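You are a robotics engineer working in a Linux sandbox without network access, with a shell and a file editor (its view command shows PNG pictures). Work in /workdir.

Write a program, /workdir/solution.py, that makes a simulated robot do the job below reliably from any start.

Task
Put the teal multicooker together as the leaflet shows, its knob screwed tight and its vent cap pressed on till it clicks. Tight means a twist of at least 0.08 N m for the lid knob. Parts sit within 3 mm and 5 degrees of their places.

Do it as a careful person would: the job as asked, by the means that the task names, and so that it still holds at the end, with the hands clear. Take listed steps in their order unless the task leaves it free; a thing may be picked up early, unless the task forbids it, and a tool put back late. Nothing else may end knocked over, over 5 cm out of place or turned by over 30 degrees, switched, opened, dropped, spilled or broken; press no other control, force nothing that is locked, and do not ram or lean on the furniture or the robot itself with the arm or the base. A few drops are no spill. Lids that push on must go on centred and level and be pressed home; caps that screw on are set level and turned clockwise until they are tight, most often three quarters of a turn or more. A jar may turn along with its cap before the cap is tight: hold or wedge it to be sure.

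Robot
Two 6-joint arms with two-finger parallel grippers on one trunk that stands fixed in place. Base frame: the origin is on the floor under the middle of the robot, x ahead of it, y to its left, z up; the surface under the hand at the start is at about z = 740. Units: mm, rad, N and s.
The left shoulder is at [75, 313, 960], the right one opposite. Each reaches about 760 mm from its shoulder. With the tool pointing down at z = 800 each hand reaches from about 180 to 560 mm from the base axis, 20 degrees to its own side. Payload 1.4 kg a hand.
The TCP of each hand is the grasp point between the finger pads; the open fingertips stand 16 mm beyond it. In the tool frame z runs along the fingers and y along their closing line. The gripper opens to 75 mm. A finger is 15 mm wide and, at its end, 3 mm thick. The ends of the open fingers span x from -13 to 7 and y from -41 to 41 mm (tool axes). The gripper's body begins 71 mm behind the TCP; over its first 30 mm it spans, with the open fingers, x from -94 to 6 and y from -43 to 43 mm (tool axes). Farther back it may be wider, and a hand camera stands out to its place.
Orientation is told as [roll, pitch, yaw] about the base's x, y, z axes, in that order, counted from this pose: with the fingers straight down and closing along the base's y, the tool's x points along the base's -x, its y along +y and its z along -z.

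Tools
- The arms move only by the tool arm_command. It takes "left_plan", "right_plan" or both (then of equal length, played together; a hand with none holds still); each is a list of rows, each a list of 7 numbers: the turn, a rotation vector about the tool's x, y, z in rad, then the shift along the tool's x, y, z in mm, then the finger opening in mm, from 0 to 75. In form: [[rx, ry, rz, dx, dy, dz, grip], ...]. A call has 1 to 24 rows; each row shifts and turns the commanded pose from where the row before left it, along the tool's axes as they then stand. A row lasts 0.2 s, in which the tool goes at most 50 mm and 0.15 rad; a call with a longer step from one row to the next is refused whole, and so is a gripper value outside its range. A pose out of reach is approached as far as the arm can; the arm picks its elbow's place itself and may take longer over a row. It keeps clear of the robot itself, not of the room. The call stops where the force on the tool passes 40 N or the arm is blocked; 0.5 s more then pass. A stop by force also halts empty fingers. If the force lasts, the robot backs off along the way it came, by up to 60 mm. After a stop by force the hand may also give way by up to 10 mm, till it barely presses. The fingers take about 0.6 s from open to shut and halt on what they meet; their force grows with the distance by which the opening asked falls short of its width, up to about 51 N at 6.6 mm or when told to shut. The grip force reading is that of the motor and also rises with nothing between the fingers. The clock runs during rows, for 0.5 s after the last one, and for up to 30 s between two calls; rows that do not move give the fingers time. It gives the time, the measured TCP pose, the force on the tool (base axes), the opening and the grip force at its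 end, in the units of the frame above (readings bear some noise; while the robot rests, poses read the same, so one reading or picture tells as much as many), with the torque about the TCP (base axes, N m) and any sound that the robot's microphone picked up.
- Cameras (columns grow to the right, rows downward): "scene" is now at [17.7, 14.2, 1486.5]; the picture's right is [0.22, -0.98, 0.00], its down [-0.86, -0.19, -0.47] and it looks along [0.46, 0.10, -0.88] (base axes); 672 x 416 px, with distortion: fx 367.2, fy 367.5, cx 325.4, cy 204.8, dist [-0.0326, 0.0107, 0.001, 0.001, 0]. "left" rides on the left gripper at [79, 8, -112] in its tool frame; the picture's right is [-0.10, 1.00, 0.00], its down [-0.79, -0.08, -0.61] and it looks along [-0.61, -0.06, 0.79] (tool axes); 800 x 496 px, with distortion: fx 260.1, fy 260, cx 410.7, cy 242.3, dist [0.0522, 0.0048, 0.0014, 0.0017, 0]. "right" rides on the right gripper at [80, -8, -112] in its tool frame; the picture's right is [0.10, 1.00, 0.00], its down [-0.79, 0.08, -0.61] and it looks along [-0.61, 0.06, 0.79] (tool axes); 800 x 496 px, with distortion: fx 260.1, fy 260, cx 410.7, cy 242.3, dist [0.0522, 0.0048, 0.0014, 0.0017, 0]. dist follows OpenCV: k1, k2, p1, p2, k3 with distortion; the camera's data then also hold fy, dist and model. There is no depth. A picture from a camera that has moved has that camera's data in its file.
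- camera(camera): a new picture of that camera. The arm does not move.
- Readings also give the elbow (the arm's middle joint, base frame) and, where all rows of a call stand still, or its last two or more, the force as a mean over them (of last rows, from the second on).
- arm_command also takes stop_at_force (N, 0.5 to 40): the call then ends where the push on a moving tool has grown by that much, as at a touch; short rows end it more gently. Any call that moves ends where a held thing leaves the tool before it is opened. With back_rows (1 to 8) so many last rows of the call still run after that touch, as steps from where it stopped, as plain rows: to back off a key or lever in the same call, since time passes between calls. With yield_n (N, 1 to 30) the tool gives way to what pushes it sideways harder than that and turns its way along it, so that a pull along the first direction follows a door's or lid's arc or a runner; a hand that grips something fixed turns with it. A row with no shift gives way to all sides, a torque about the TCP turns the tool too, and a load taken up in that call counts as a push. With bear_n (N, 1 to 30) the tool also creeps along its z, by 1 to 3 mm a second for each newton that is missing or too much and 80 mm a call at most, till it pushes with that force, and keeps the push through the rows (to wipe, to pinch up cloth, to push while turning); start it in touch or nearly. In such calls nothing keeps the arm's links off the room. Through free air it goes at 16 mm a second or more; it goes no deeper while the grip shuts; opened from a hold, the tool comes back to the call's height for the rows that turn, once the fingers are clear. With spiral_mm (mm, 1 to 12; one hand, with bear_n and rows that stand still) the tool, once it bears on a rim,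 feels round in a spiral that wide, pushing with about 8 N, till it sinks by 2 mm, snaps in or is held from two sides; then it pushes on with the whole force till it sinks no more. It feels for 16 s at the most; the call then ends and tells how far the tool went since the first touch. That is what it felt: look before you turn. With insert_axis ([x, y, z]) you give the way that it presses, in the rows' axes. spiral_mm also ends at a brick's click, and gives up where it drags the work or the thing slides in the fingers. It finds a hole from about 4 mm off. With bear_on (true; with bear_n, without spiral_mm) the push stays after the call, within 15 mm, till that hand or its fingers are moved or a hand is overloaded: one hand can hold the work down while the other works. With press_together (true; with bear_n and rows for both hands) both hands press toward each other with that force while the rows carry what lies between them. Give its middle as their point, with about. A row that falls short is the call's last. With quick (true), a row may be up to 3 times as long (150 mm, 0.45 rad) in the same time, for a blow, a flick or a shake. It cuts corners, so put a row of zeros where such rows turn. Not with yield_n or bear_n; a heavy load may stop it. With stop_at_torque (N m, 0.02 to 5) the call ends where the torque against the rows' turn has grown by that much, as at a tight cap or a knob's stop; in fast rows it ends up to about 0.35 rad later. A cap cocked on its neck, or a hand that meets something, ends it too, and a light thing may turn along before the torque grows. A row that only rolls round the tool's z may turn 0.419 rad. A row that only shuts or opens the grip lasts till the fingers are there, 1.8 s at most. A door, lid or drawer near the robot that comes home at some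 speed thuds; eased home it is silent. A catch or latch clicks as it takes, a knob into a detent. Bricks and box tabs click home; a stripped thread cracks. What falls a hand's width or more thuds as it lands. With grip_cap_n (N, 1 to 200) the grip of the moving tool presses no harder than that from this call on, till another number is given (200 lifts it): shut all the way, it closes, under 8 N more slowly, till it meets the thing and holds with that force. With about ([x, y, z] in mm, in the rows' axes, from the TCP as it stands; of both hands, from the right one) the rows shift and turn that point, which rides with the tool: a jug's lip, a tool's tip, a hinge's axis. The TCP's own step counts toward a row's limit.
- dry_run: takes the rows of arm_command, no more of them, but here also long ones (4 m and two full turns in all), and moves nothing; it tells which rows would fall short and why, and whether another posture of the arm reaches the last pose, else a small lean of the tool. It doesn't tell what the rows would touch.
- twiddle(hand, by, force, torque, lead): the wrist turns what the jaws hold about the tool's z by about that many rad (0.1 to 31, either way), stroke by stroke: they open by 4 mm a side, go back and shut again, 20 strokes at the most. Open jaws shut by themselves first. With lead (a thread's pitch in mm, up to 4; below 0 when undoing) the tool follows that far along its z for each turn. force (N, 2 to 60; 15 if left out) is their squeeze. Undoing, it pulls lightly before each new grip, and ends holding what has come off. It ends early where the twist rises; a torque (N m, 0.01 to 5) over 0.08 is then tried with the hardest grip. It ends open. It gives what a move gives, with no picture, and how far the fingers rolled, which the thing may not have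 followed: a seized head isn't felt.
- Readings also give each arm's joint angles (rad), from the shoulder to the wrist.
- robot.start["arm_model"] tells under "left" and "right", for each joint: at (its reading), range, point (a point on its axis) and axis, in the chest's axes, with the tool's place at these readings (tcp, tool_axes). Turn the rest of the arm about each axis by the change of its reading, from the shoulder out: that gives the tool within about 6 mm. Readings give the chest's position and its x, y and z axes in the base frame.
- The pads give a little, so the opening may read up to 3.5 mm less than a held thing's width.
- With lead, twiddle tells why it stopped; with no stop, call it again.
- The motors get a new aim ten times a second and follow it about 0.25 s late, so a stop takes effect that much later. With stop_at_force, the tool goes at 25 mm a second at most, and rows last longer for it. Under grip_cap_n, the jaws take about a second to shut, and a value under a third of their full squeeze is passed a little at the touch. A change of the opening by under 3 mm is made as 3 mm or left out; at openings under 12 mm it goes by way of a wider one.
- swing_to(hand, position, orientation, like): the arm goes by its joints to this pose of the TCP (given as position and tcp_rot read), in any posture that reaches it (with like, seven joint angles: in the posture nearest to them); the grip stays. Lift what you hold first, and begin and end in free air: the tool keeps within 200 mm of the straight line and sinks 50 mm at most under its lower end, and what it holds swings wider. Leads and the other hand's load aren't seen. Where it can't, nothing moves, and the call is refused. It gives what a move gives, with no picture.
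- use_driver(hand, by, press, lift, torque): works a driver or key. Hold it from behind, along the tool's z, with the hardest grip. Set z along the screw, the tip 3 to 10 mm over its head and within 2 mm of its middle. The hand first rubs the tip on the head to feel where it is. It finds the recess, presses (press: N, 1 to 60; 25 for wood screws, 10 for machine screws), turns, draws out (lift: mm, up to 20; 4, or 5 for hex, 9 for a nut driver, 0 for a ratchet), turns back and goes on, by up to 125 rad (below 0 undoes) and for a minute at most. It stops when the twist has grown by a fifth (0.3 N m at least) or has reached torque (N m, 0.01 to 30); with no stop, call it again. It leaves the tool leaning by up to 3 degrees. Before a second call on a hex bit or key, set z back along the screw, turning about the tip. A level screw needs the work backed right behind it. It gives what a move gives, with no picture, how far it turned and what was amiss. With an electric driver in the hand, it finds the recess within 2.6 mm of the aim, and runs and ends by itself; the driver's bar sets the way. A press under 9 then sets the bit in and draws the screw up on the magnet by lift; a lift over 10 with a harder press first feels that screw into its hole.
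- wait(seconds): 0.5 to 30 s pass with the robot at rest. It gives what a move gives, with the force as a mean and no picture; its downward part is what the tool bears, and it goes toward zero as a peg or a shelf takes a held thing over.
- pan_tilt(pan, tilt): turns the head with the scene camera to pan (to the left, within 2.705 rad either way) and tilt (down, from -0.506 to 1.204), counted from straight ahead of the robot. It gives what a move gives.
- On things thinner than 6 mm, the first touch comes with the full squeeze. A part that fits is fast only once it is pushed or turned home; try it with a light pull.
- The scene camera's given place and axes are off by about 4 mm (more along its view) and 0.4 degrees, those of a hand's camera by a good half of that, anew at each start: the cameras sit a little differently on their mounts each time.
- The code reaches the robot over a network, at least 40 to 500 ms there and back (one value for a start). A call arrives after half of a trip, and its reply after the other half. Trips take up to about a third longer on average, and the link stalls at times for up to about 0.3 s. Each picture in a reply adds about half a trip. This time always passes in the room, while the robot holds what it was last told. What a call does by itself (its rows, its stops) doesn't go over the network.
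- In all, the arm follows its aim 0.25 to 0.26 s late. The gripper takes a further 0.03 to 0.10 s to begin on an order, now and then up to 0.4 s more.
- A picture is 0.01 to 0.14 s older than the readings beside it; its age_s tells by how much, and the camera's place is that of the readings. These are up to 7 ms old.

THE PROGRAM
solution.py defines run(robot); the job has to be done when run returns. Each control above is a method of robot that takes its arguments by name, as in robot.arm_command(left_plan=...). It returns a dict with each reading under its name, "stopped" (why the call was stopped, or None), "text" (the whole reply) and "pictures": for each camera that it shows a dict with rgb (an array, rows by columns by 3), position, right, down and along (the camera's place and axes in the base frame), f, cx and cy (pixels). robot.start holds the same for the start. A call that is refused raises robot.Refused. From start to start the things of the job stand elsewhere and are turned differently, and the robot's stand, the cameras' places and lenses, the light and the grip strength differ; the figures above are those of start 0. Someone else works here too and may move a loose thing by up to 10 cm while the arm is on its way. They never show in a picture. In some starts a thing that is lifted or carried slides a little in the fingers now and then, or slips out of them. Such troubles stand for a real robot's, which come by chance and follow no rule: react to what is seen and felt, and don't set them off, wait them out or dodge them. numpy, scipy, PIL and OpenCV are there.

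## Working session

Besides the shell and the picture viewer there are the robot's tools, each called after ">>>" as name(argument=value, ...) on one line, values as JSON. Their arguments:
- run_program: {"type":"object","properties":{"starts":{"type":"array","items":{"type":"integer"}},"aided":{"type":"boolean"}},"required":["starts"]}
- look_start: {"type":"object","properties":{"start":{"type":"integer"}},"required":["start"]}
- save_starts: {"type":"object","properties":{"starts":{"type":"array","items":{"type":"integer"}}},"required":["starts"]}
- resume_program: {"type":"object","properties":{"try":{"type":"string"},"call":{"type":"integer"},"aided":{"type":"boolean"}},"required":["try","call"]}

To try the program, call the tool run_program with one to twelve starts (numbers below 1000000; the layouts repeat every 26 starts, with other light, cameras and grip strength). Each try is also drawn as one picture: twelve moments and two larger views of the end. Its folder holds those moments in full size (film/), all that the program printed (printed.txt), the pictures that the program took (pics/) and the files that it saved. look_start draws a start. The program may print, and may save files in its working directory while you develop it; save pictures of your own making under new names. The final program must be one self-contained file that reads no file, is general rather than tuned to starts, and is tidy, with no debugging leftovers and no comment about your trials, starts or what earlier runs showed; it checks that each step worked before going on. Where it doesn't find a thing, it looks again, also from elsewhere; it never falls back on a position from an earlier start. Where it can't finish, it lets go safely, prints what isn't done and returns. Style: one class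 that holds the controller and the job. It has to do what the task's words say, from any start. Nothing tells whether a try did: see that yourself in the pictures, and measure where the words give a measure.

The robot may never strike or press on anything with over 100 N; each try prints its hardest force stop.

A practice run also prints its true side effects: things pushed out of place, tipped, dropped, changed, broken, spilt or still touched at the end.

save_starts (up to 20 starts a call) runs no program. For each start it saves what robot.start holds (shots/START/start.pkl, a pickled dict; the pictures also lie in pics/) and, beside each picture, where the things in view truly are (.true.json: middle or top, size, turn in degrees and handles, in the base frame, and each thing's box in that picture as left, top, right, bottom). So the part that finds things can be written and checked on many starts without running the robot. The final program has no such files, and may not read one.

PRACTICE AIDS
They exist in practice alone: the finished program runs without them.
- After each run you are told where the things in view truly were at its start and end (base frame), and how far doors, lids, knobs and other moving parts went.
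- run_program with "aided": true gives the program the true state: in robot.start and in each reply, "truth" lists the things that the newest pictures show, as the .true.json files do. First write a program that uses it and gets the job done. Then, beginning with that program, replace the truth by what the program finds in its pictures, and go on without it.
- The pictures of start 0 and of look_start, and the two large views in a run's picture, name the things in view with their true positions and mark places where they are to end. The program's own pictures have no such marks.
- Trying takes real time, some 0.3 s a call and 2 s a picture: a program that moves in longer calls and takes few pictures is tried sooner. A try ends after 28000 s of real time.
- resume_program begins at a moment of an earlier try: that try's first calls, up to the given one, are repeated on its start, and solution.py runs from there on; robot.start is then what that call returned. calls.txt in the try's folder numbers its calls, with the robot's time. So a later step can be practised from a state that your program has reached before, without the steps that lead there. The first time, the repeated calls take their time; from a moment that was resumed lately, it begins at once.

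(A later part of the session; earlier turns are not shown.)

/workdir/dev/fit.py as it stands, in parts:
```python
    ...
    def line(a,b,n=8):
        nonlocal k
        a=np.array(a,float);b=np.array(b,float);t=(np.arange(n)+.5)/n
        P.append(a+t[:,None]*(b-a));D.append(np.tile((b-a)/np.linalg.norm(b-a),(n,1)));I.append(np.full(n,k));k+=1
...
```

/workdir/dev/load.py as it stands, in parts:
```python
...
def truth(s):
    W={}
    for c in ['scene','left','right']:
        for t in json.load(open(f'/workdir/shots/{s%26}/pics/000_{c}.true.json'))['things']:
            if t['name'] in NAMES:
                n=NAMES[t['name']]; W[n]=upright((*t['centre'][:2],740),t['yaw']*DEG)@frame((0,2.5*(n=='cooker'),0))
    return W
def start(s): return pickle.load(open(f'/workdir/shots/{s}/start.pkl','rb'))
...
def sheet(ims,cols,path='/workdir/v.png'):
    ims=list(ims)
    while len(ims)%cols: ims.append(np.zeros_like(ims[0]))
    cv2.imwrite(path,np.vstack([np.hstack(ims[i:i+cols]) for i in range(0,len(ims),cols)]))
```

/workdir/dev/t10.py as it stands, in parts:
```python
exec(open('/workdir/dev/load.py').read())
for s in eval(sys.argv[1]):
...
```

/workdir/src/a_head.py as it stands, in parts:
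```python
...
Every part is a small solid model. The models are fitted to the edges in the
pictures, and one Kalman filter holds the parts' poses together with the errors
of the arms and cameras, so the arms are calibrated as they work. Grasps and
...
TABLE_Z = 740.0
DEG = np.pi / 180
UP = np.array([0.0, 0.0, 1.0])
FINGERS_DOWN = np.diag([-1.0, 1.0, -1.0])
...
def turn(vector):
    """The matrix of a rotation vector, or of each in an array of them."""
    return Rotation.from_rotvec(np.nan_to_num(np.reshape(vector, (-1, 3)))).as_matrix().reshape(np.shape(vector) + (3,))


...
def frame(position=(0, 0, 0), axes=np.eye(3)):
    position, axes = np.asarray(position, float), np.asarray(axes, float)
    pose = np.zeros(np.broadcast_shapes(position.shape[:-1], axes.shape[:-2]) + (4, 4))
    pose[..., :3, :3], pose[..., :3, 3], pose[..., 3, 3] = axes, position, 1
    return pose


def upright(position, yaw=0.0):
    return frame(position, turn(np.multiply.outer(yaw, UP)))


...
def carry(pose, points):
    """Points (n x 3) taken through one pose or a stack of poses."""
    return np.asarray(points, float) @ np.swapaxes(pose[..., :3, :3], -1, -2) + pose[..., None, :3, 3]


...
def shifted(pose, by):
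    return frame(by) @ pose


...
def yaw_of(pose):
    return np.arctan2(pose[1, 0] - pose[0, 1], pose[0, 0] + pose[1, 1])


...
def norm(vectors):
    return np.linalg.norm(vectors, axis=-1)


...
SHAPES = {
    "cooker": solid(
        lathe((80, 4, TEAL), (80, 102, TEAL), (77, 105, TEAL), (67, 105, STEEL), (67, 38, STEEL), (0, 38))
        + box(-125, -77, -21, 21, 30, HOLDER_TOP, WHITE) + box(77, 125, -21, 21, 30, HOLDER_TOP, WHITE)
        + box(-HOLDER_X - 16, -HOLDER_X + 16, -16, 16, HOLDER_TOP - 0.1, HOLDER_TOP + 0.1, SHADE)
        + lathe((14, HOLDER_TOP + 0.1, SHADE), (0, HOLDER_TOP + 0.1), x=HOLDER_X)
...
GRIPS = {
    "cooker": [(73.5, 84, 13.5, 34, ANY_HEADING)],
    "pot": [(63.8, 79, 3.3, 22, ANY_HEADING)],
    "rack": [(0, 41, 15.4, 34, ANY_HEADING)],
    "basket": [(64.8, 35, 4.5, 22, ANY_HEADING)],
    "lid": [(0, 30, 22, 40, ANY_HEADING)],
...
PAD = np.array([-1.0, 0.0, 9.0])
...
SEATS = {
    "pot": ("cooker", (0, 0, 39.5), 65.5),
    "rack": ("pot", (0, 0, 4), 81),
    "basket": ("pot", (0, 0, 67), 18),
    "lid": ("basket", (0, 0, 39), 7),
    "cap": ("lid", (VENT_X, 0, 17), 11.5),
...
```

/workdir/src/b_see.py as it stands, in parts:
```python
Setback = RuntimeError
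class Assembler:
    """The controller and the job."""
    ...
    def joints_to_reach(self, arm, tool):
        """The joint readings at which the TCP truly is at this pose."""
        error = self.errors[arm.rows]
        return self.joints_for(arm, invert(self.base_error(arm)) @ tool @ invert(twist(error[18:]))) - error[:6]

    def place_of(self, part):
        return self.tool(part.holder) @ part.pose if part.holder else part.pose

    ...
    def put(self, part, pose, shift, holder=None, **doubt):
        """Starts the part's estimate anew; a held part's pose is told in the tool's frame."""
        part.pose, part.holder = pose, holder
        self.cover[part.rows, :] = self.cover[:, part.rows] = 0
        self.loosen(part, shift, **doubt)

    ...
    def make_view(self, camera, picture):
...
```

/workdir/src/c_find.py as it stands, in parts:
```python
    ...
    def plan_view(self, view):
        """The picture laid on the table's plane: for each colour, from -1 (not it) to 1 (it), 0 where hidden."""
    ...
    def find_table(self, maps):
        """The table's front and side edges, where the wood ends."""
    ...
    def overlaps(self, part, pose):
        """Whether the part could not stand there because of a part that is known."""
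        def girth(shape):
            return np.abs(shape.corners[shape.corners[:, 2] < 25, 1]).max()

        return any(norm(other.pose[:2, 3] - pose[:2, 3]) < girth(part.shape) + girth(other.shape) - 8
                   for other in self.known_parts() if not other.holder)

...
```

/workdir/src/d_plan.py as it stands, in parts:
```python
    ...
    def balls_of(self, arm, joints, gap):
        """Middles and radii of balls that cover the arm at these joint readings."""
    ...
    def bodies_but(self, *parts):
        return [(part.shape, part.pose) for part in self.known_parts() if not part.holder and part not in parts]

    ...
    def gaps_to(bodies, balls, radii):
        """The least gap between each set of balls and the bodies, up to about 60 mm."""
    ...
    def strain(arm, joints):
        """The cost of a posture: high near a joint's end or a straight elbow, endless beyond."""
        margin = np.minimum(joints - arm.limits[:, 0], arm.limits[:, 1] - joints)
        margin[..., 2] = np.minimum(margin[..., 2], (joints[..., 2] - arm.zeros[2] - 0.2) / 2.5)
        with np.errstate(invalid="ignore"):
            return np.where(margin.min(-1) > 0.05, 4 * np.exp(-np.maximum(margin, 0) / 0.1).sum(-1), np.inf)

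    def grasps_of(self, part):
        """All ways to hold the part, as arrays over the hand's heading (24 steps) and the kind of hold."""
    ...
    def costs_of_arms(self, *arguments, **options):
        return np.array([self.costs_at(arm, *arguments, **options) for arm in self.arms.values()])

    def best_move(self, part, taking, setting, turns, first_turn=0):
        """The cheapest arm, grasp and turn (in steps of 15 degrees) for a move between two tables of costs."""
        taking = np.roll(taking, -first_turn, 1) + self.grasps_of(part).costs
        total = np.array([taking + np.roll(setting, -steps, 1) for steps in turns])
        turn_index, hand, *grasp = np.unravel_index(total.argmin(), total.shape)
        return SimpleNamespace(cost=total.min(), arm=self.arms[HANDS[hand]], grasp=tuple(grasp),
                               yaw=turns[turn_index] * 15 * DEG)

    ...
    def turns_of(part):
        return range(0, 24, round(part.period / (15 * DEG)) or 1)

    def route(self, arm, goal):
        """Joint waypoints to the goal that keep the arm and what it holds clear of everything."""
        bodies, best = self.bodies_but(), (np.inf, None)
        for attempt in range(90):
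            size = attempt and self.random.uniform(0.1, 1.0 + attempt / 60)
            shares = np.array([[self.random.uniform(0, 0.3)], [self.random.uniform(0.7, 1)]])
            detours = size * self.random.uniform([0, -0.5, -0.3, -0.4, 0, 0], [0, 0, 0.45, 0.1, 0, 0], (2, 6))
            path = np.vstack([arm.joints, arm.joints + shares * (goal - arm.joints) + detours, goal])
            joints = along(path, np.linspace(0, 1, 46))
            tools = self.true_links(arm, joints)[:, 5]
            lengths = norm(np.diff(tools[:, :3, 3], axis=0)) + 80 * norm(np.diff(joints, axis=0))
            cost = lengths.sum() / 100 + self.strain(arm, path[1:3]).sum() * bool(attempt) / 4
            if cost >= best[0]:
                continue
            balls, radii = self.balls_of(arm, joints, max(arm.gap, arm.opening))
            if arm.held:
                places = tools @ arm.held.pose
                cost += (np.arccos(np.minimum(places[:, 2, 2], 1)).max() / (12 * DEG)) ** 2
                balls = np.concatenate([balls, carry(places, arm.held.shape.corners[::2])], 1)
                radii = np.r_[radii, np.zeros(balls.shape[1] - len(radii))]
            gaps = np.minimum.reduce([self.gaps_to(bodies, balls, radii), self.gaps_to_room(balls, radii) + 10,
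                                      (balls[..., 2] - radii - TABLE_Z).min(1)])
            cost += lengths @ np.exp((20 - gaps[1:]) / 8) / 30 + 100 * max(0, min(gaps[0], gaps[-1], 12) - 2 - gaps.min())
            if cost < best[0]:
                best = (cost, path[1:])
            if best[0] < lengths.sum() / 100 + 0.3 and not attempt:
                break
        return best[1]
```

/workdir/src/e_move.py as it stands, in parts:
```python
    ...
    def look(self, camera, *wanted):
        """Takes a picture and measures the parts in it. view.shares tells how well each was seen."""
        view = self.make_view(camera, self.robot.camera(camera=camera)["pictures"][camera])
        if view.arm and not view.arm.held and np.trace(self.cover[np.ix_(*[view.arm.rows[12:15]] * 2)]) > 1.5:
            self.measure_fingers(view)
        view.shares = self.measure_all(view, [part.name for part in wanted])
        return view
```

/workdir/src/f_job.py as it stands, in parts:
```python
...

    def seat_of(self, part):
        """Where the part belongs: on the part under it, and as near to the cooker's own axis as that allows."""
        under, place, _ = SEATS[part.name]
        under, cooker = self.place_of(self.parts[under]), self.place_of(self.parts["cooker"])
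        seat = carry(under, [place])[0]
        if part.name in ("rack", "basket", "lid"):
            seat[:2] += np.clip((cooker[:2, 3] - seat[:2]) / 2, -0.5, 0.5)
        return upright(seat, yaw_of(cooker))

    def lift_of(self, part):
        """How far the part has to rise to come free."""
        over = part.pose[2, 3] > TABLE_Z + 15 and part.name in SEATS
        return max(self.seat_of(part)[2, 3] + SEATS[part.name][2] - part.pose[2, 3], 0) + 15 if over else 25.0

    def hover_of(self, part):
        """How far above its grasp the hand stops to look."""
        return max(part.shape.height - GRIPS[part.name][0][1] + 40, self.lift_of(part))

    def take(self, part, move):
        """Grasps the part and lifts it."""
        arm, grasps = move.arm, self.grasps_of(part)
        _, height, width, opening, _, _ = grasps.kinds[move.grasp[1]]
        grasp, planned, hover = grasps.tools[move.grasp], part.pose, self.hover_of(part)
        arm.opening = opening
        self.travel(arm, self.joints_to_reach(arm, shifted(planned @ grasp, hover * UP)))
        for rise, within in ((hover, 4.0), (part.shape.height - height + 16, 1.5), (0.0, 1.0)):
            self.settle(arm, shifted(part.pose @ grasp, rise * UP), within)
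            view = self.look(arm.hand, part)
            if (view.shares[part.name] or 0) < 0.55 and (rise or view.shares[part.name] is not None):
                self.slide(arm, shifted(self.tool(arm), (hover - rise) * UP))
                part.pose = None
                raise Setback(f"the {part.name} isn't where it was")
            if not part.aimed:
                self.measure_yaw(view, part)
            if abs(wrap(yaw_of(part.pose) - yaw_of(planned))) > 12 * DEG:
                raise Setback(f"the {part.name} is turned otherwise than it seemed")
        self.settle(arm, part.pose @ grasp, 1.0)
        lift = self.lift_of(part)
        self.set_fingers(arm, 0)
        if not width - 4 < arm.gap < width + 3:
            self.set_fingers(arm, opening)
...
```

```bash
cd /workdir && python3 - <<'EOF'
def sub(f,a,b,n=1):
    s=open(f).read(); assert a in s,(f,a); open(f,'w').write(s.replace(a,b,n))
D='src/d_plan.py'
sub(D,'''    def route(self, arm, goal):''','''    def seat_of(self, part):
        """Where the part belongs: on the part under it, and as near to the cooker's own axis as that allows."""
        under, place, _ = SEATS[part.name]
        under, cooker = self.place_of(self.parts[under]), self.place_of(self.parts["cooker"])
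        seat = carry(under, [place])[0]
        if part.name in ("rack", "basket", "lid"):
            seat[:2] += np.clip((cooker[:2, 3] - seat[:2]) / 2, -0.5, 0.5)
        return upright(seat, yaw_of(cooker))

    def lift_of(self, part):
        """How far the part has to rise to come free."""
        if part.name in SEATS and norm(part.pose[:2, 3] - self.seat_of(part)[:2, 3]) < 20 < part.pose[2, 3] - TABLE_Z:
            return max(self.seat_of(part)[2, 3] + SEATS[part.name][2] - part.pose[2, 3], 0) + 18
        return 22.0

    @staticmethod
    def hover_of(part):
        """How far above its grasp the hand stops to look."""
        return part.shape.height - GRIPS[part.name][0][1] + 40

    def taking_costs(self, part):
        """The costs of taking the part where it is; of a held part, only the present grasp counts."""
        if not part.holder:
            return self.costs_of_arms(part, part.pose, max(self.hover_of(part), self.lift_of(part)), self.bodies_but(part))
        misfit = norm((part.pose @ self.grasps_of(part).tools - np.eye(4))[..., :3, :] * [50, 50, 50, 1]).sum(-1)
        return np.array([np.where((misfit == misfit.min()) & (arm is part.holder), 0, np.inf) for arm in self.arms.values()])

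    def crowding(self, part, places):
        """The cost of standing the part at each place: endless where it has no room on the table."""
        points = carry(places, part.shape.corners)
        gaps = np.minimum(self.gaps_to(self.bodies_but(part), points * [1, 1, 0] + (TABLE_Z + 10) * UP, 0.0),
                          self.gaps_to(self.bodies_but(part), points, 0.0))
        edge = points[..., part.shape.corners[:, 2] < 20, 0].min(-1) - self.bounds.front
        inside = np.array([self.overlaps(part, place) for place in places])
        return np.where((gaps > 12) & (edge > 10) & ~inside, 8 * np.exp(-gaps / 18) + 4 * np.exp(-np.abs(edge) / 15), np.inf)

    RELAY_COST = 7.0

    def plan_relay(self, part, taking, seating):
        """The best move to a place on the table from where the part can be taken anew."""
        spots = upright(list(itertools.product(self.bounds.front + np.arange(40, 300, 35), range(-420, 421, 35), [TABLE_Z])))
        crowding, best = self.crowding(part, spots), SimpleNamespace(cost=np.inf)
        reaches = np.array([norm(spots[:, :2, 3] - arm.base[:2]) for arm in self.arms.values()])
        takers, seaters = (np.isfinite(table).any((1, 2)) for table in (taking, seating))
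        far = sum(np.abs(reaches[able] - 340).min(0, initial=1e4) for able in (takers, seaters))
        tried = []
        for index in np.argsort(crowding + far / 40):
            spot = spots[index]
            if len(tried) < 14 and np.isfinite(crowding[index]) and all(norm(spot[:2, 3] - t) > 60 for t in tried):
                tried.append(spot[:2, 3])
                there = self.costs_of_arms(part, spot, self.hover_of(part), self.bodies_but(part))
                for steps in range(round(part.period / (15 * DEG)) or 1):
                    move = self.best_move(part, taking, there, (np.array(self.turns_of(part)) + steps) % 24)
                    move.cost += self.best_move(part, there, seating, self.turns_of(part), steps).cost
                    move.cost, move.spot = move.cost + crowding[index] + self.RELAY_COST, spot
                    best = min(best, move, key=lambda move: move.cost)
        return best

    def plan(self, part, direct=True):
        """The part's next move: to its seat or, where that is much easier, first to another place on the table."""
        taking = self.taking_costs(part)
        seating = self.costs_of_arms(part, self.seat_of(part), SEATS[part.name][2] + 20, self.bodies_but(part), setting=True)
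        move = self.best_move(part, taking, seating + (0 if direct else np.inf), self.turns_of(part))
        if move.cost > seating.min() + 2 * self.RELAY_COST:
            move = min(move, self.plan_relay(part, taking, seating), key=lambda move: move.cost)
        if not np.isfinite(move.cost):
            raise Setback(f"there is no way to move the {part.name}")
        return move

    STROKE = 6

    def best_stroke(self, knob, seat, bodies):
        """The cheapest arm and grasp from which the hand can turn the knob clockwise by a stroke."""
        costs = self.costs_of_arms(knob, seat, 25, bodies)
        costs = np.mean([np.roll(costs, steps, 1) for steps in range(self.STROKE + 1)], 0)
        return self.best_move(knob, costs, 0 * UP[:1, None, None], [0])

    def ease_at(self, stand, takings):
        """The cost of putting the cup and the paddle into a cooker that stands so."""
        places, cost = {"cooker": stand}, 0.0
        for name, (under, place, _) in SEATS.items():
            places[name] = places[under] @ frame(place)
        stack = [(SHAPES[name], places[name]) for name in ("cooker", "basket", "lid", "knob", "cap")]
        for name, taking in takings.items():
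            part = self.parts[name]
            seating = self.costs_of_arms(part, places[name], SEATS[name][2] + 20, stack, setting=True)
            cost += min(self.best_move(part, taking, seating, self.turns_of(part)).cost,
                        (seating + self.grasps_of(part).costs).min() + 2 * self.RELAY_COST)
        return cost

    def plan_stand(self):
        """The move that brings the cooker to where the arms reach all its seats; None if it stands well."""
        cooker, knob = self.parts["cooker"], self.parts["knob"]
        takings = {name: self.taking_costs(self.parts[name]) for name in ("cup", "paddle")}
        taking, pose = self.taking_costs(cooker), self.place_of(cooker)

        def knob_cost(spot):
            return 2 * self.best_stroke(knob, shifted(spot, KNOB_HEIGHT * UP), []).cost

        best = SimpleNamespace(cost=np.inf if cooker.holder else knob_cost(pose) + self.ease_at(pose, takings) - 12, spot=None)
        options = []
        for place in itertools.product(max(self.bounds.front + 105, 330) + np.arange(0, 91, 30), range(-150, 151, 30), [TABLE_Z]):
            crowding = self.crowding(cooker, upright(place, np.arange(24) * 15 * DEG))
            if np.isfinite(crowding).any():
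                options.append((knob_cost(upright(place)) + crowding.min() + abs(place[1]) / 100, place, crowding))
        for cost, place, crowding in sorted(options, key=lambda option: option[0])[:8]:
            there = self.costs_of_arms(cooker, upright(place), 22, self.bodies_but(cooker))
            for steps in range(self.random.integers(2), 24, 2):
                move = self.best_move(cooker, taking, there, [steps])
                move.cost, move.spot = move.cost / 2 + cost - crowding.min() + crowding[steps], upright(place)
                if move.cost < best.cost:
                    move.cost += self.ease_at(upright(place, move.yaw), takings)
                    best = min(best, move, key=lambda move: move.cost)
        return best

    def route(self, arm, goal):''')
sub(D,'''grasp=tuple(grasp),
                               yaw=turns[turn_index] * 15 * DEG)''','''grasp=tuple(grasp),
                               yaw=turns[turn_index] * 15 * DEG, spot=None)''')
sub(D,"return self.best_move(knob, costs, 0 * UP[:1, None, None], [0])","return self.best_move(knob, costs, np.zeros_like(costs), [0])")
open('src/a_head.py','a').write('KNOB_HEIGHT = sum(SEATS[name][1][2] for name in ("pot", "basket", "lid", "knob"))\n')
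s=open('src/f_job.py').read()
a=s.index("    def seat_of"); b=s.index("    def take(")
open('src/f_job.py','w').write(s[:a]+s[b:])
EOF
cat dev/t10.py; cat > dev/t12.py <<'EOF'
exec(open('/workdir/dev/load.py').read())
import re
def setup(s):
    A=Assembler(SimpleNamespace(start=start(s))); W=truth(s)
    for n,P in W.items(): A.put(A.parts[n],P,1.0); A.parts[n].aimed=True
    v=A.make_view('scene',start(s)['pictures']['scene']); A.bounds=A.find_table(A.plan_view(v))
    A.bounds.right=min(A.bounds.right,min(P[1,3] for P in W.values())-50,-425); A.bounds.left=A.bounds.right+1050
    for a in A.arms.values(): a.joints=A.PARKED
    return A,W
for s in eval(sys.argv[1]):
    A,W=setup(s); t=time.time()
    for n in A.parts:
        if n not in W: print('(no %s)'%n,end=' '); A.put(A.parts[n],upright((A.bounds.front+360,350*(1 if n in('cup','paddle') else -1),740)),1.)
    m=A.plan_stand(); c=A.parts['cooker']; o='%d f%d ck(%d,%d,%d)'%(s,A.bounds.front,*c.pose[:2,3],yaw_of(c.pose)/DEG)
    if m.spot is not None:
        c.pose=m.spot@upright((0,0,0),m.yaw); o+='>%s(%d,%d,%d)'%(m.arm.hand[0],*c.pose[:2,3],yaw_of(c.pose)/DEG)
    o+=' c%.0f t%.0f:'%(m.cost,time.time()-t)
    for n in SEATS:
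        p=A.parts[n]; o+=' '+n[:3]
        for k in range(3):
            try: m=A.plan(p)
            except Setback: o+=' FAIL'; break
            o+=' %s%.0f/%.0f'%(m.arm.hand[0],m.cost,A.grasps_of(p).kinds[m.grasp[1]][5]/DEG)
            if m.spot is None: break
            p.pose=m.spot@upright((0,0,0),m.yaw); o+='@(%d,%d)'%tuple(p.pose[:2,3])
        p.pose=A.seat_of(p)
        if n=='knob': m=A.best_stroke(p,p.pose,A.bodies_but(p)); o+=' S%s%.0f/%.0f'%(m.arm.hand[0],m.cost,A.grasps_of(p).kinds[m.grasp[1]][5]/DEG)
    print(o,'t%.0f'%(time.time()-t),flush=True)
EOF
(python3 dev/t12.py "range(13)" > /tmp/a.txt 2>&1 &) ; python3 dev/t12.py "range(13,26)" > /tmp/b.txt 2>&1; sleep 5; cat /tmp/a.txt /tmp/b.txt
```

```text
exec(open('/workdir/dev/load.py').read())
for s in eval(sys.argv[1]):
    st=start(s); A=Assembler(SimpleNamespace(start=st)); W=truth(s)
    v=A.make_view('scene',st['pictures']['scene']); A.bounds=A.find_table(A.plan_view(v)); A.bounds.right=min(A.bounds.right,-425);A.bounds.left=A.bounds.right+1050
    for n,p in A.parts.items():
        if n in W: A.put(p,W[n],1)
    o='%2d'%s; t=time.time()
    for n,(u,_,entry) in SEATS.items():
        p=A.parts[n]
        if p.pose is None: continue
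        b=A.bodies_but(p); tk=A.costs_of_arms(p,p.pose,A.hover_of(p),b); se=A.costs_of_arms(p,A.seat_of(p),entry+22,b,setting=True)
        m=A.best_move(p,tk,se,A.turns_of(p)); g=A.grasps_of(p)
        o+=' | %s %s %.1f t%d'%(n[:3],m.arm.hand[0],m.cost,round(g.kinds[m.grasp[1]][5]/DEG))+('' if np.isfinite(m.cost) else ' (%.0f %.0f)'%((tk+g.costs).min(),(se+g.costs).min()))
        p.pose=A.seat_of(p)
    print(o,'%.1fs'%(time.time()-t))
print(A.arms['left'].limits.round(2).tolist(),A.arms['left'].zeros.round(2).tolist(),A.links_at(A.arms['left'],A.PARKED)[:,:3,3])
0 f270 ck(416,123,-3) c20 t0: pot l4/8 rac r5/32 bas l4/16 lid r5/32 cap r7/40 kno l4/16 Sl2/16 cup l18/24@(345,-105) r7/-16 pad l8/32 t2
1 f307 ck(499,150,4)>l(412,0,15) c35 t1: pot l5/16 rac r5/32 bas l4/24 lid r4/24 cap FAIL kno r5/24 Sr3/24 cup l7/-16 pad l12/32 t2
2 f257 ck(384,112,103) c16 t0: pot l4/8 rac l6/32 bas l4/16 lid l5/24 cap r6/32 kno r6/32 Sl2/8 cup l17/16@(332,-105) r7/40 pad l4/8 t2
3 f310 ck(525,36,-7) cinf t0: pot l6/24 rac r6/32 bas l5/24 lid r17/8@(420,-420) r5/40 cap r8/40 kno r7/40 Sl6/40 cup l6/40 pad FAIL t2
4 f260 ck(473,138,-9) cinf t0: pot l5/16 rac r6/40 bas l4/16 lid l6/24 cap r9/48 kno r8/48 Sl3/16 cup l6/40 pad FAIL t1
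5 f220 ck(440,-12,174) cinf t0: pot l5/16 rac r4/24 bas l4/16 lid r7/-16 cap r5/16 kno r5/24 Sr4/24 cup FAIL pad l4/16 t1
6 f212 ck(398,51,-58) c17 t2: pot l5/8 rac r4/24 bas l4/16 lid r4/24 cap r5/24 kno r5/24 Sl3/16 cup l6/40 pad FAIL t3
7 f207 ck(463,67,5) c14 t0: pot l5/16 rac r4/32 bas l4/16 lid l4/24 cap r7/40 kno l6/32 Sl3/24 cup l8/40 pad l11/48 t1
8 f265 ck(512,108,-92)>l(370,30,-135) c23 t1: pot l5/8 rac r4/32 bas l4/16 lid r4/16 cap r4/16 kno r5/24 Sl3/16 cup l11/-8 pad l4/8 t2
9 f217 ck(428,109,-99) c6 t1: pot l5/16 rac r5/32 bas l4/16 lid r15/8@(327,-105) l3/16 cap r6/32 kno l7/40 Sl3/16 cup l8/40 pad l4/16 t2
10 f262 ck(571,118,-85) c31 t0: pot l6/24 rac r16/32@(372,175) l4/32 bas l5/24 lid l4/32 cap l9/48 kno r17/8@(372,-70) l6/32 Sl6/40 cup l10/48 pad l18/8@(407,315) l7/48 t2
11 f217 ck(414,137,-153) cinf t0: pot l4/8 rac r5/32 bas l4/16 lid l4/16 cap r6/32 kno l4/16 Sl2/16 cup FAIL pad l5/16 t2
12 f267 ck(465,26,-174) cinf t0: pot l5/16 rac r4/24 bas l4/24 lid r7/32 cap r5/24 kno r5/32 Sl4/24 cup FAIL pad l8/40 t1
13 f220 ck(445,137,22) c5 t0: pot l5/8 rac r6/40 bas l4/16 lid l16/32@(330,350) l4/16 cap r8/48 kno l4/16 Sl3/16 cup l7/40 pad l5/24 t1
14 f220 ck(420,103,-89) c16 t0: pot l5/8 rac r4/32 bas l4/16 lid l5/16 cap r6/24 kno l5/24 Sl3/16 cup FAIL pad l5/24 t1
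15 f215 ck(363,83,29) c12 t0: pot l4/8 rac r4/24 bas l4/16 lid r8/-16 cap r6/32 kno r6/32 Sl2/8 cup l10/-8 pad l4/24 t1
16 f207 ck(409,88,2) c32 t0: pot l4/8 rac r4/24 bas l4/16 lid r4/32 cap r7/32 kno r6/32 Sl2/16 cup l22/40@(282,-70) r9/-16 pad FAIL t2
17 f217 ck(436,75,136) cinf t0: pot l5/16 rac r4/32 bas l4/16 lid r5/32 cap l5/24 kno r6/32 Sl3/16 cup FAIL pad l4/8 t2
18 f222 ck(449,-30,-89) c18 t2: pot l5/24 rac r4/24 bas l4/24 lid r5/24 cap r9/48 kno r5/24 Sr3/24 cup l7/-16 pad l15/8@(297,35) r3/16 t3
19 f217 ck(483,161,9) cinf t1: pot l5/16 rac r17/24@(502,0) l4/24 bas l4/16 lid l5/16 cap l7/32 kno l8/48 Sl3/16 cup l6/40 pad FAIL t2
20 f215 ck(458,126,-165) cinf t1: pot l5/16 rac l5/32 bas l4/16 lid l4/24 cap r6/32 kno l8/40 Sl3/16 cup FAIL pad l4/8 t1
21 f260 ck(474,74,-3) cinf t0: pot l5/16 rac r5/32 bas l4/16 lid r5/32 cap r7/40 kno r7/40 Sl3/24 cup l6/40 pad FAIL t1
22 f215 ck(457,65,-162) cinf t0: pot l5/16 rac r4/32 bas l4/16 lid l4/24 cap r5/24 kno r6/32 Sl3/24 cup FAIL pad l4/16 t1
23 f217 ck(485,68,-177)>l(330,120,-75) c18 t3: pot l4/8 rac r4/24 bas l4/16 lid l7/32 cap r5/24 kno r5/24 Sl2/8 cup l7/40 pad l4/16 t4
24 f212 ck(373,134,174) cinf t0: pot l4/8 rac r4/32 bas l4/8 lid l3/16 cap r7/32 kno r6/32 Sl2/8 cup FAIL pad l3/8 t2
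25 f152 ck(433,84,-100) cinf t0: pot r10/48 rac r4/32 bas FAIL lid r5/32 cap FAIL kno r6/32 Sr6/40 cup FAIL pad FAIL t2
```

```bash
cd /workdir && cat > dev/t13.py <<'EOF'
exec(open('/workdir/dev/t12.py').read().split("for s in eval")[0])
ims=[]
for s in range(26):
    A,W=setup(s); im=np.full((250,520,3),255,np.uint8)
    f=lambda p:(int(260-p[1]/2.2),int(245-(p[0]-190)/2.2))
    cv2.line(im,f((A.bounds.front,600)),f((A.bounds.front,-600)),(0,0,0),1)
    for a in (300,-300): cv2.circle(im,f((60,a)),int(420/2.2),(200,200,200),1)
    for n,P in W.items():
        h=cv2.convexHull(np.array([f(p) for p in carry(P,SHAPES[n].corners)])); cv2.polylines(im,[h],True,(0,0,200) if n in('cup','paddle') else (0,100,0),1)
        cv2.putText(im,n[:3],f(P[:2,3]+[0,25]),0,.4,(0,0,0))
        if n=='cooker': cv2.circle(im,f(carry(P,[(104,0,0)])[0]),5,(255,0,0),1)
    cv2.putText(im,str(s),(3,15),0,.6,(0,0,0)); im[:,0]=0; im[0]=0; ims.append(im)
sheet(ims[:24],4)
EOF
python3 dev/t13.py
```

```text
(no output)
```

View /workdir/v.png

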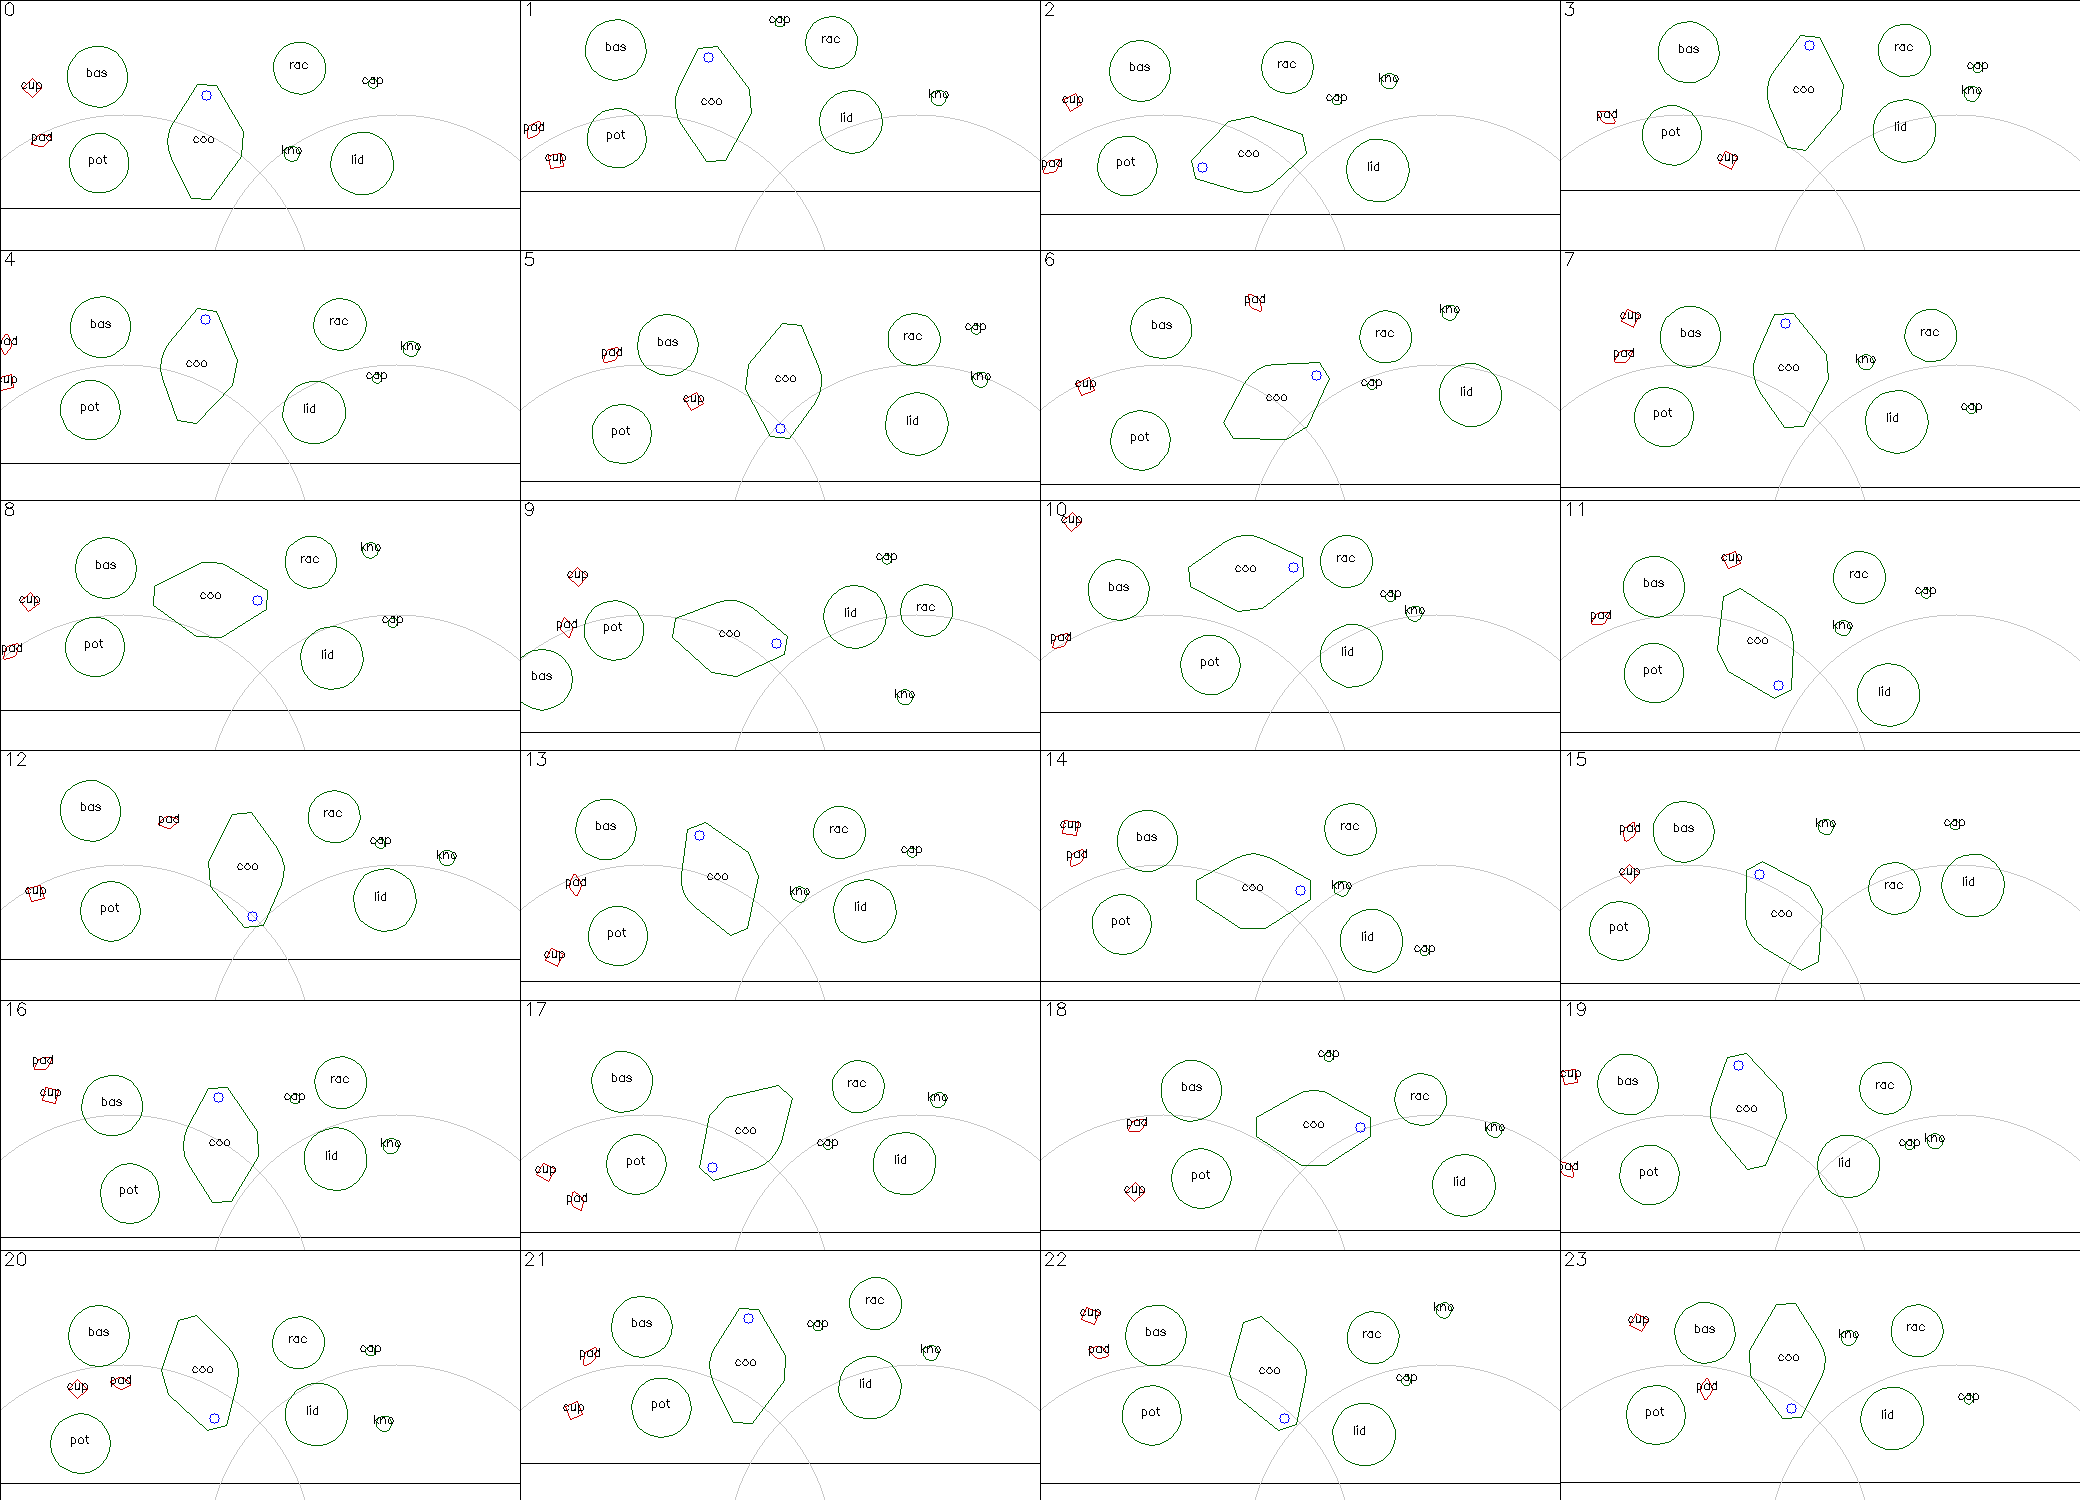

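```bash
cd /workdir && sed -i 's/for other in self.known_parts() if not other.holder)/for other in self.known_parts() if not other.holder and other is not part)/' src/c_find.py && sed -i 's/A.bounds.right=min(A.bounds.right,min/A.bounds.front=max(A.bounds.front,210); A.bounds.right=min(A.bounds.right,min/' dev/t12.py && (python3 dev/t12.py "range(13)" > /tmp/a.txt 2>&1 &) ; python3 dev/t12.py "range(13,26)" > /tmp/b.txt 2>&1; sleep 8; cat /tmp/a.txt /tmp/b.txt | sed 's/pot.*lid/lid/'
```

```text
0 f270 ck(416,123,-3)>l(405,90,45) c19 t10: lid r4/32 cap r7/40 kno l4/16 Sl3/16 cup l7/-16 pad l4/16 t11
1 f307 ck(499,150,4)>l(442,150,45) c21 t10: lid l5/40 cap FAIL kno r8/40 Sl3/16 cup l7/-16 pad l5/16 t10
2 f257 ck(384,112,103) c16 t11: lid l5/24 cap r6/32 kno r6/32 Sl2/8 cup l17/16@(332,-105) r7/40 pad l4/8 t13
3 f310 ck(525,36,-7)>l(415,60,45) c18 t9: lid r8/-16 cap r6/32 kno r5/24 Sl3/16 cup l6/-16 pad l4/16 t10
4 f260 ck(473,138,-9)>l(425,90,29) c20 t11: lid l4/24 cap r7/40 kno r6/32 Sl3/16 cup l7/40 pad l5/32 t12
5 f220 ck(440,-12,174)>r(360,30,-135) c18 t10: lid r5/16 cap r4/16 kno r4/16 Sl3/16 cup l6/-16 pad l4/16 t11
6 f212 ck(398,51,-58) c17 t10: lid r4/24 cap r5/24 kno r5/24 Sl3/16 cup l6/40 pad FAIL t11
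7 f210 ck(463,67,5) c13 t9: lid l4/24 cap r7/40 kno l6/32 Sl3/24 cup l8/40 pad l11/48 t10
8 f265 ck(512,108,-92)>l(370,90,-120) c22 t8: lid r4/24 cap r4/16 kno r6/32 Sl2/8 cup l10/-8 pad l4/8 t9
9 f217 ck(428,109,-99) c6 t1: lid r15/8@(362,-140) l4/24 cap r6/32 kno l7/40 Sl3/16 cup l8/40 pad l4/16 t2
10 f262 ck(571,118,-85) c31 t1: lid l4/32 cap l9/48 kno r17/8@(372,-70) l6/32 Sl6/40 cup l10/48 pad l18/8@(407,315) l7/48 t2
11 f217 ck(414,137,-153)>l(360,120,-75) c22 t9: lid l4/16 cap r5/24 kno l4/16 Sl2/8 cup l9/40 pad l5/16 t9
12 f267 ck(465,26,-174)>l(402,120,-120) c23 t9: lid r6/32 cap r5/24 kno r6/32 Sl2/16 cup l7/-16 pad l8/40 t9
13 f220 ck(445,137,22) c5 t1: lid r15/8@(365,-175) l4/32 cap r8/48 kno l4/16 Sl3/16 cup l7/40 pad l5/24 t3
14 f220 ck(420,103,-89) c16 t13: lid l5/16 cap r6/24 kno l5/24 Sl3/16 cup FAIL pad l5/24 t14
15 f215 ck(363,83,29) c12 t13: lid r8/-16 cap r6/32 kno r6/32 Sl2/8 cup l10/-8 pad l4/24 t14
16 f210 ck(409,88,2)>l(390,60,-59) c30 t13: lid r4/24 cap r6/24 kno r5/24 Sl2/16 cup l7/40 pad FAIL t14
17 f217 ck(436,75,136)>l(360,90,45) c16 t12: lid r7/-16 cap l6/24 kno r5/24 Sl2/8 cup l6/-16 pad l3/16 t13
18 f222 ck(449,-30,-89)>r(360,0,-135) c17 t10: lid r5/16 cap r6/40 kno r4/16 Sr3/16 cup l6/-16 pad l4/16 t10
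19 f217 ck(483,161,9)>l(390,150,45) c19 t7: lid l5/8 cap l7/32 kno r7/40 Sl2/8 cup l8/40 pad l3/16 t7
20 f215 ck(458,126,-165)>l(330,90,-135) c17 t9: lid r4/24 cap r4/16 kno r5/24 Sl2/8 cup l7/-16 pad l4/8 t10
21 f260 ck(474,74,-3)>l(395,60,45) c18 t8: lid r4/24 cap r6/32 kno r5/24 Sl3/16 cup l6/-16 pad l4/16 t8
22 f215 ck(457,65,-162)>l(360,90,-75) c20 t9: lid l4/16 cap r5/24 kno r6/32 Sl2/8 cup l8/40 pad l5/24 t9
23 f217 ck(485,68,-177)>l(330,90,-90) c18 t9: lid r7/-16 cap r4/16 kno r5/24 Sl2/8 cup l8/40 pad l3/16 t10
24 f212 ck(373,134,174)>l(330,120,-59) c19 t8: lid l4/16 cap r6/32 kno r5/24 Sl2/8 cup l7/40 pad l4/16 t9
25 f210 ck(433,84,-100)>r(330,30,135) c43 t8: lid r4/16 cap FAIL kno r4/16 Sr3/16 cup FAIL pad FAIL t10
```

```bash
cd /workdir && cat > dev/t14.py <<'EOF'
exec(open('/workdir/dev/t12.py').read().split("for s in eval")[0])
A,W=setup(0); a=A.arms['left']; print(a.lengths,a.shoulder,a.base,a.wrist, a.zeros)
for t in (0,16,32,40,48,52,56,64):
  o=''
  for h in (13,44,112):
    r=np.arange(300,850,2.); T=frame(np.c_[a.base[0]+r,0*r+a.base[1],0*r+740+h],turn((0,-t*DEG,0))@FINGERS_DOWN)@frame(-PAD)
    q=A.joints_to_reach(a,T); q2=A.joints_to_reach(a,shifted(T,45*UP)); ok=np.isfinite(A.strain(a,q))&np.isfinite(A.strain(a,q2))
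    b,rad=A.balls_of(a,q[ok][-1],30); o+=' h%d: %d (ik %d) floor %.0f|'%(h,r[ok].max(),r[np.isfinite(q).all(1)].max(),(b[:,2]-rad-740).min())
  print(t,o)
for s in range(26):
    A,W=setup(s); o=''
    for n,P in W.items():
        d=min(norm(P[:2,3]-a.base[:2]) for a in A.arms.values())
        if d>590: o+=' %s(%d,%d) d%d f+%d'%(n,*P[:2,3],d,P[0,3]-A.bounds.front)
    if o: print(s,o)
EOF
python3 dev/t14.py
```

```text
[264.  252.3  74. ] [20.  -0.  40.9] [ 60.  300.  919.4] [ -44.     0.  -166.3] [-0.  -0.   0.2 -0.2  1.6 -0. ]
0  h13: 478 (ik 490) floor 6| h44: 472 (ik 488) floor 37| h112: 444 (ik 472) floor 105|
16  h13: 548 (ik 560) floor 5| h44: 542 (ik 558) floor 36| h112: 520 (ik 542) floor 104|
32  h13: 618 (ik 630) floor 4| h44: 614 (ik 628) floor 35| h112: 594 (ik 616) floor 103|
40  h13: 652 (ik 662) floor 4| h44: 648 (ik 660) floor 35| h112: 632 (ik 650) floor 103|
48  h13: 684 (ik 692) floor 3| h44: 680 (ik 692) floor 34| h112: 666 (ik 684) floor 102|
52  h13: 698 (ik 704) floor 2| h44: 696 (ik 706) floor 33| h112: 684 (ik 700) floor 101|
56  h13: 710 (ik 716) floor -9| h44: 710 (ik 718) floor 22| h112: 698 (ik 714) floor 90|
64  h13: 730 (ik 738) floor -31| h44: 732 (ik 740) floor -0| h112: 726 (ik 738) floor 68|
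1  rack(635,-114) d604 f+327 cap(680,1) d688 f+372
10  cup(680,502) d652 f+417
18  cap(604,-63) d593 f+381
```

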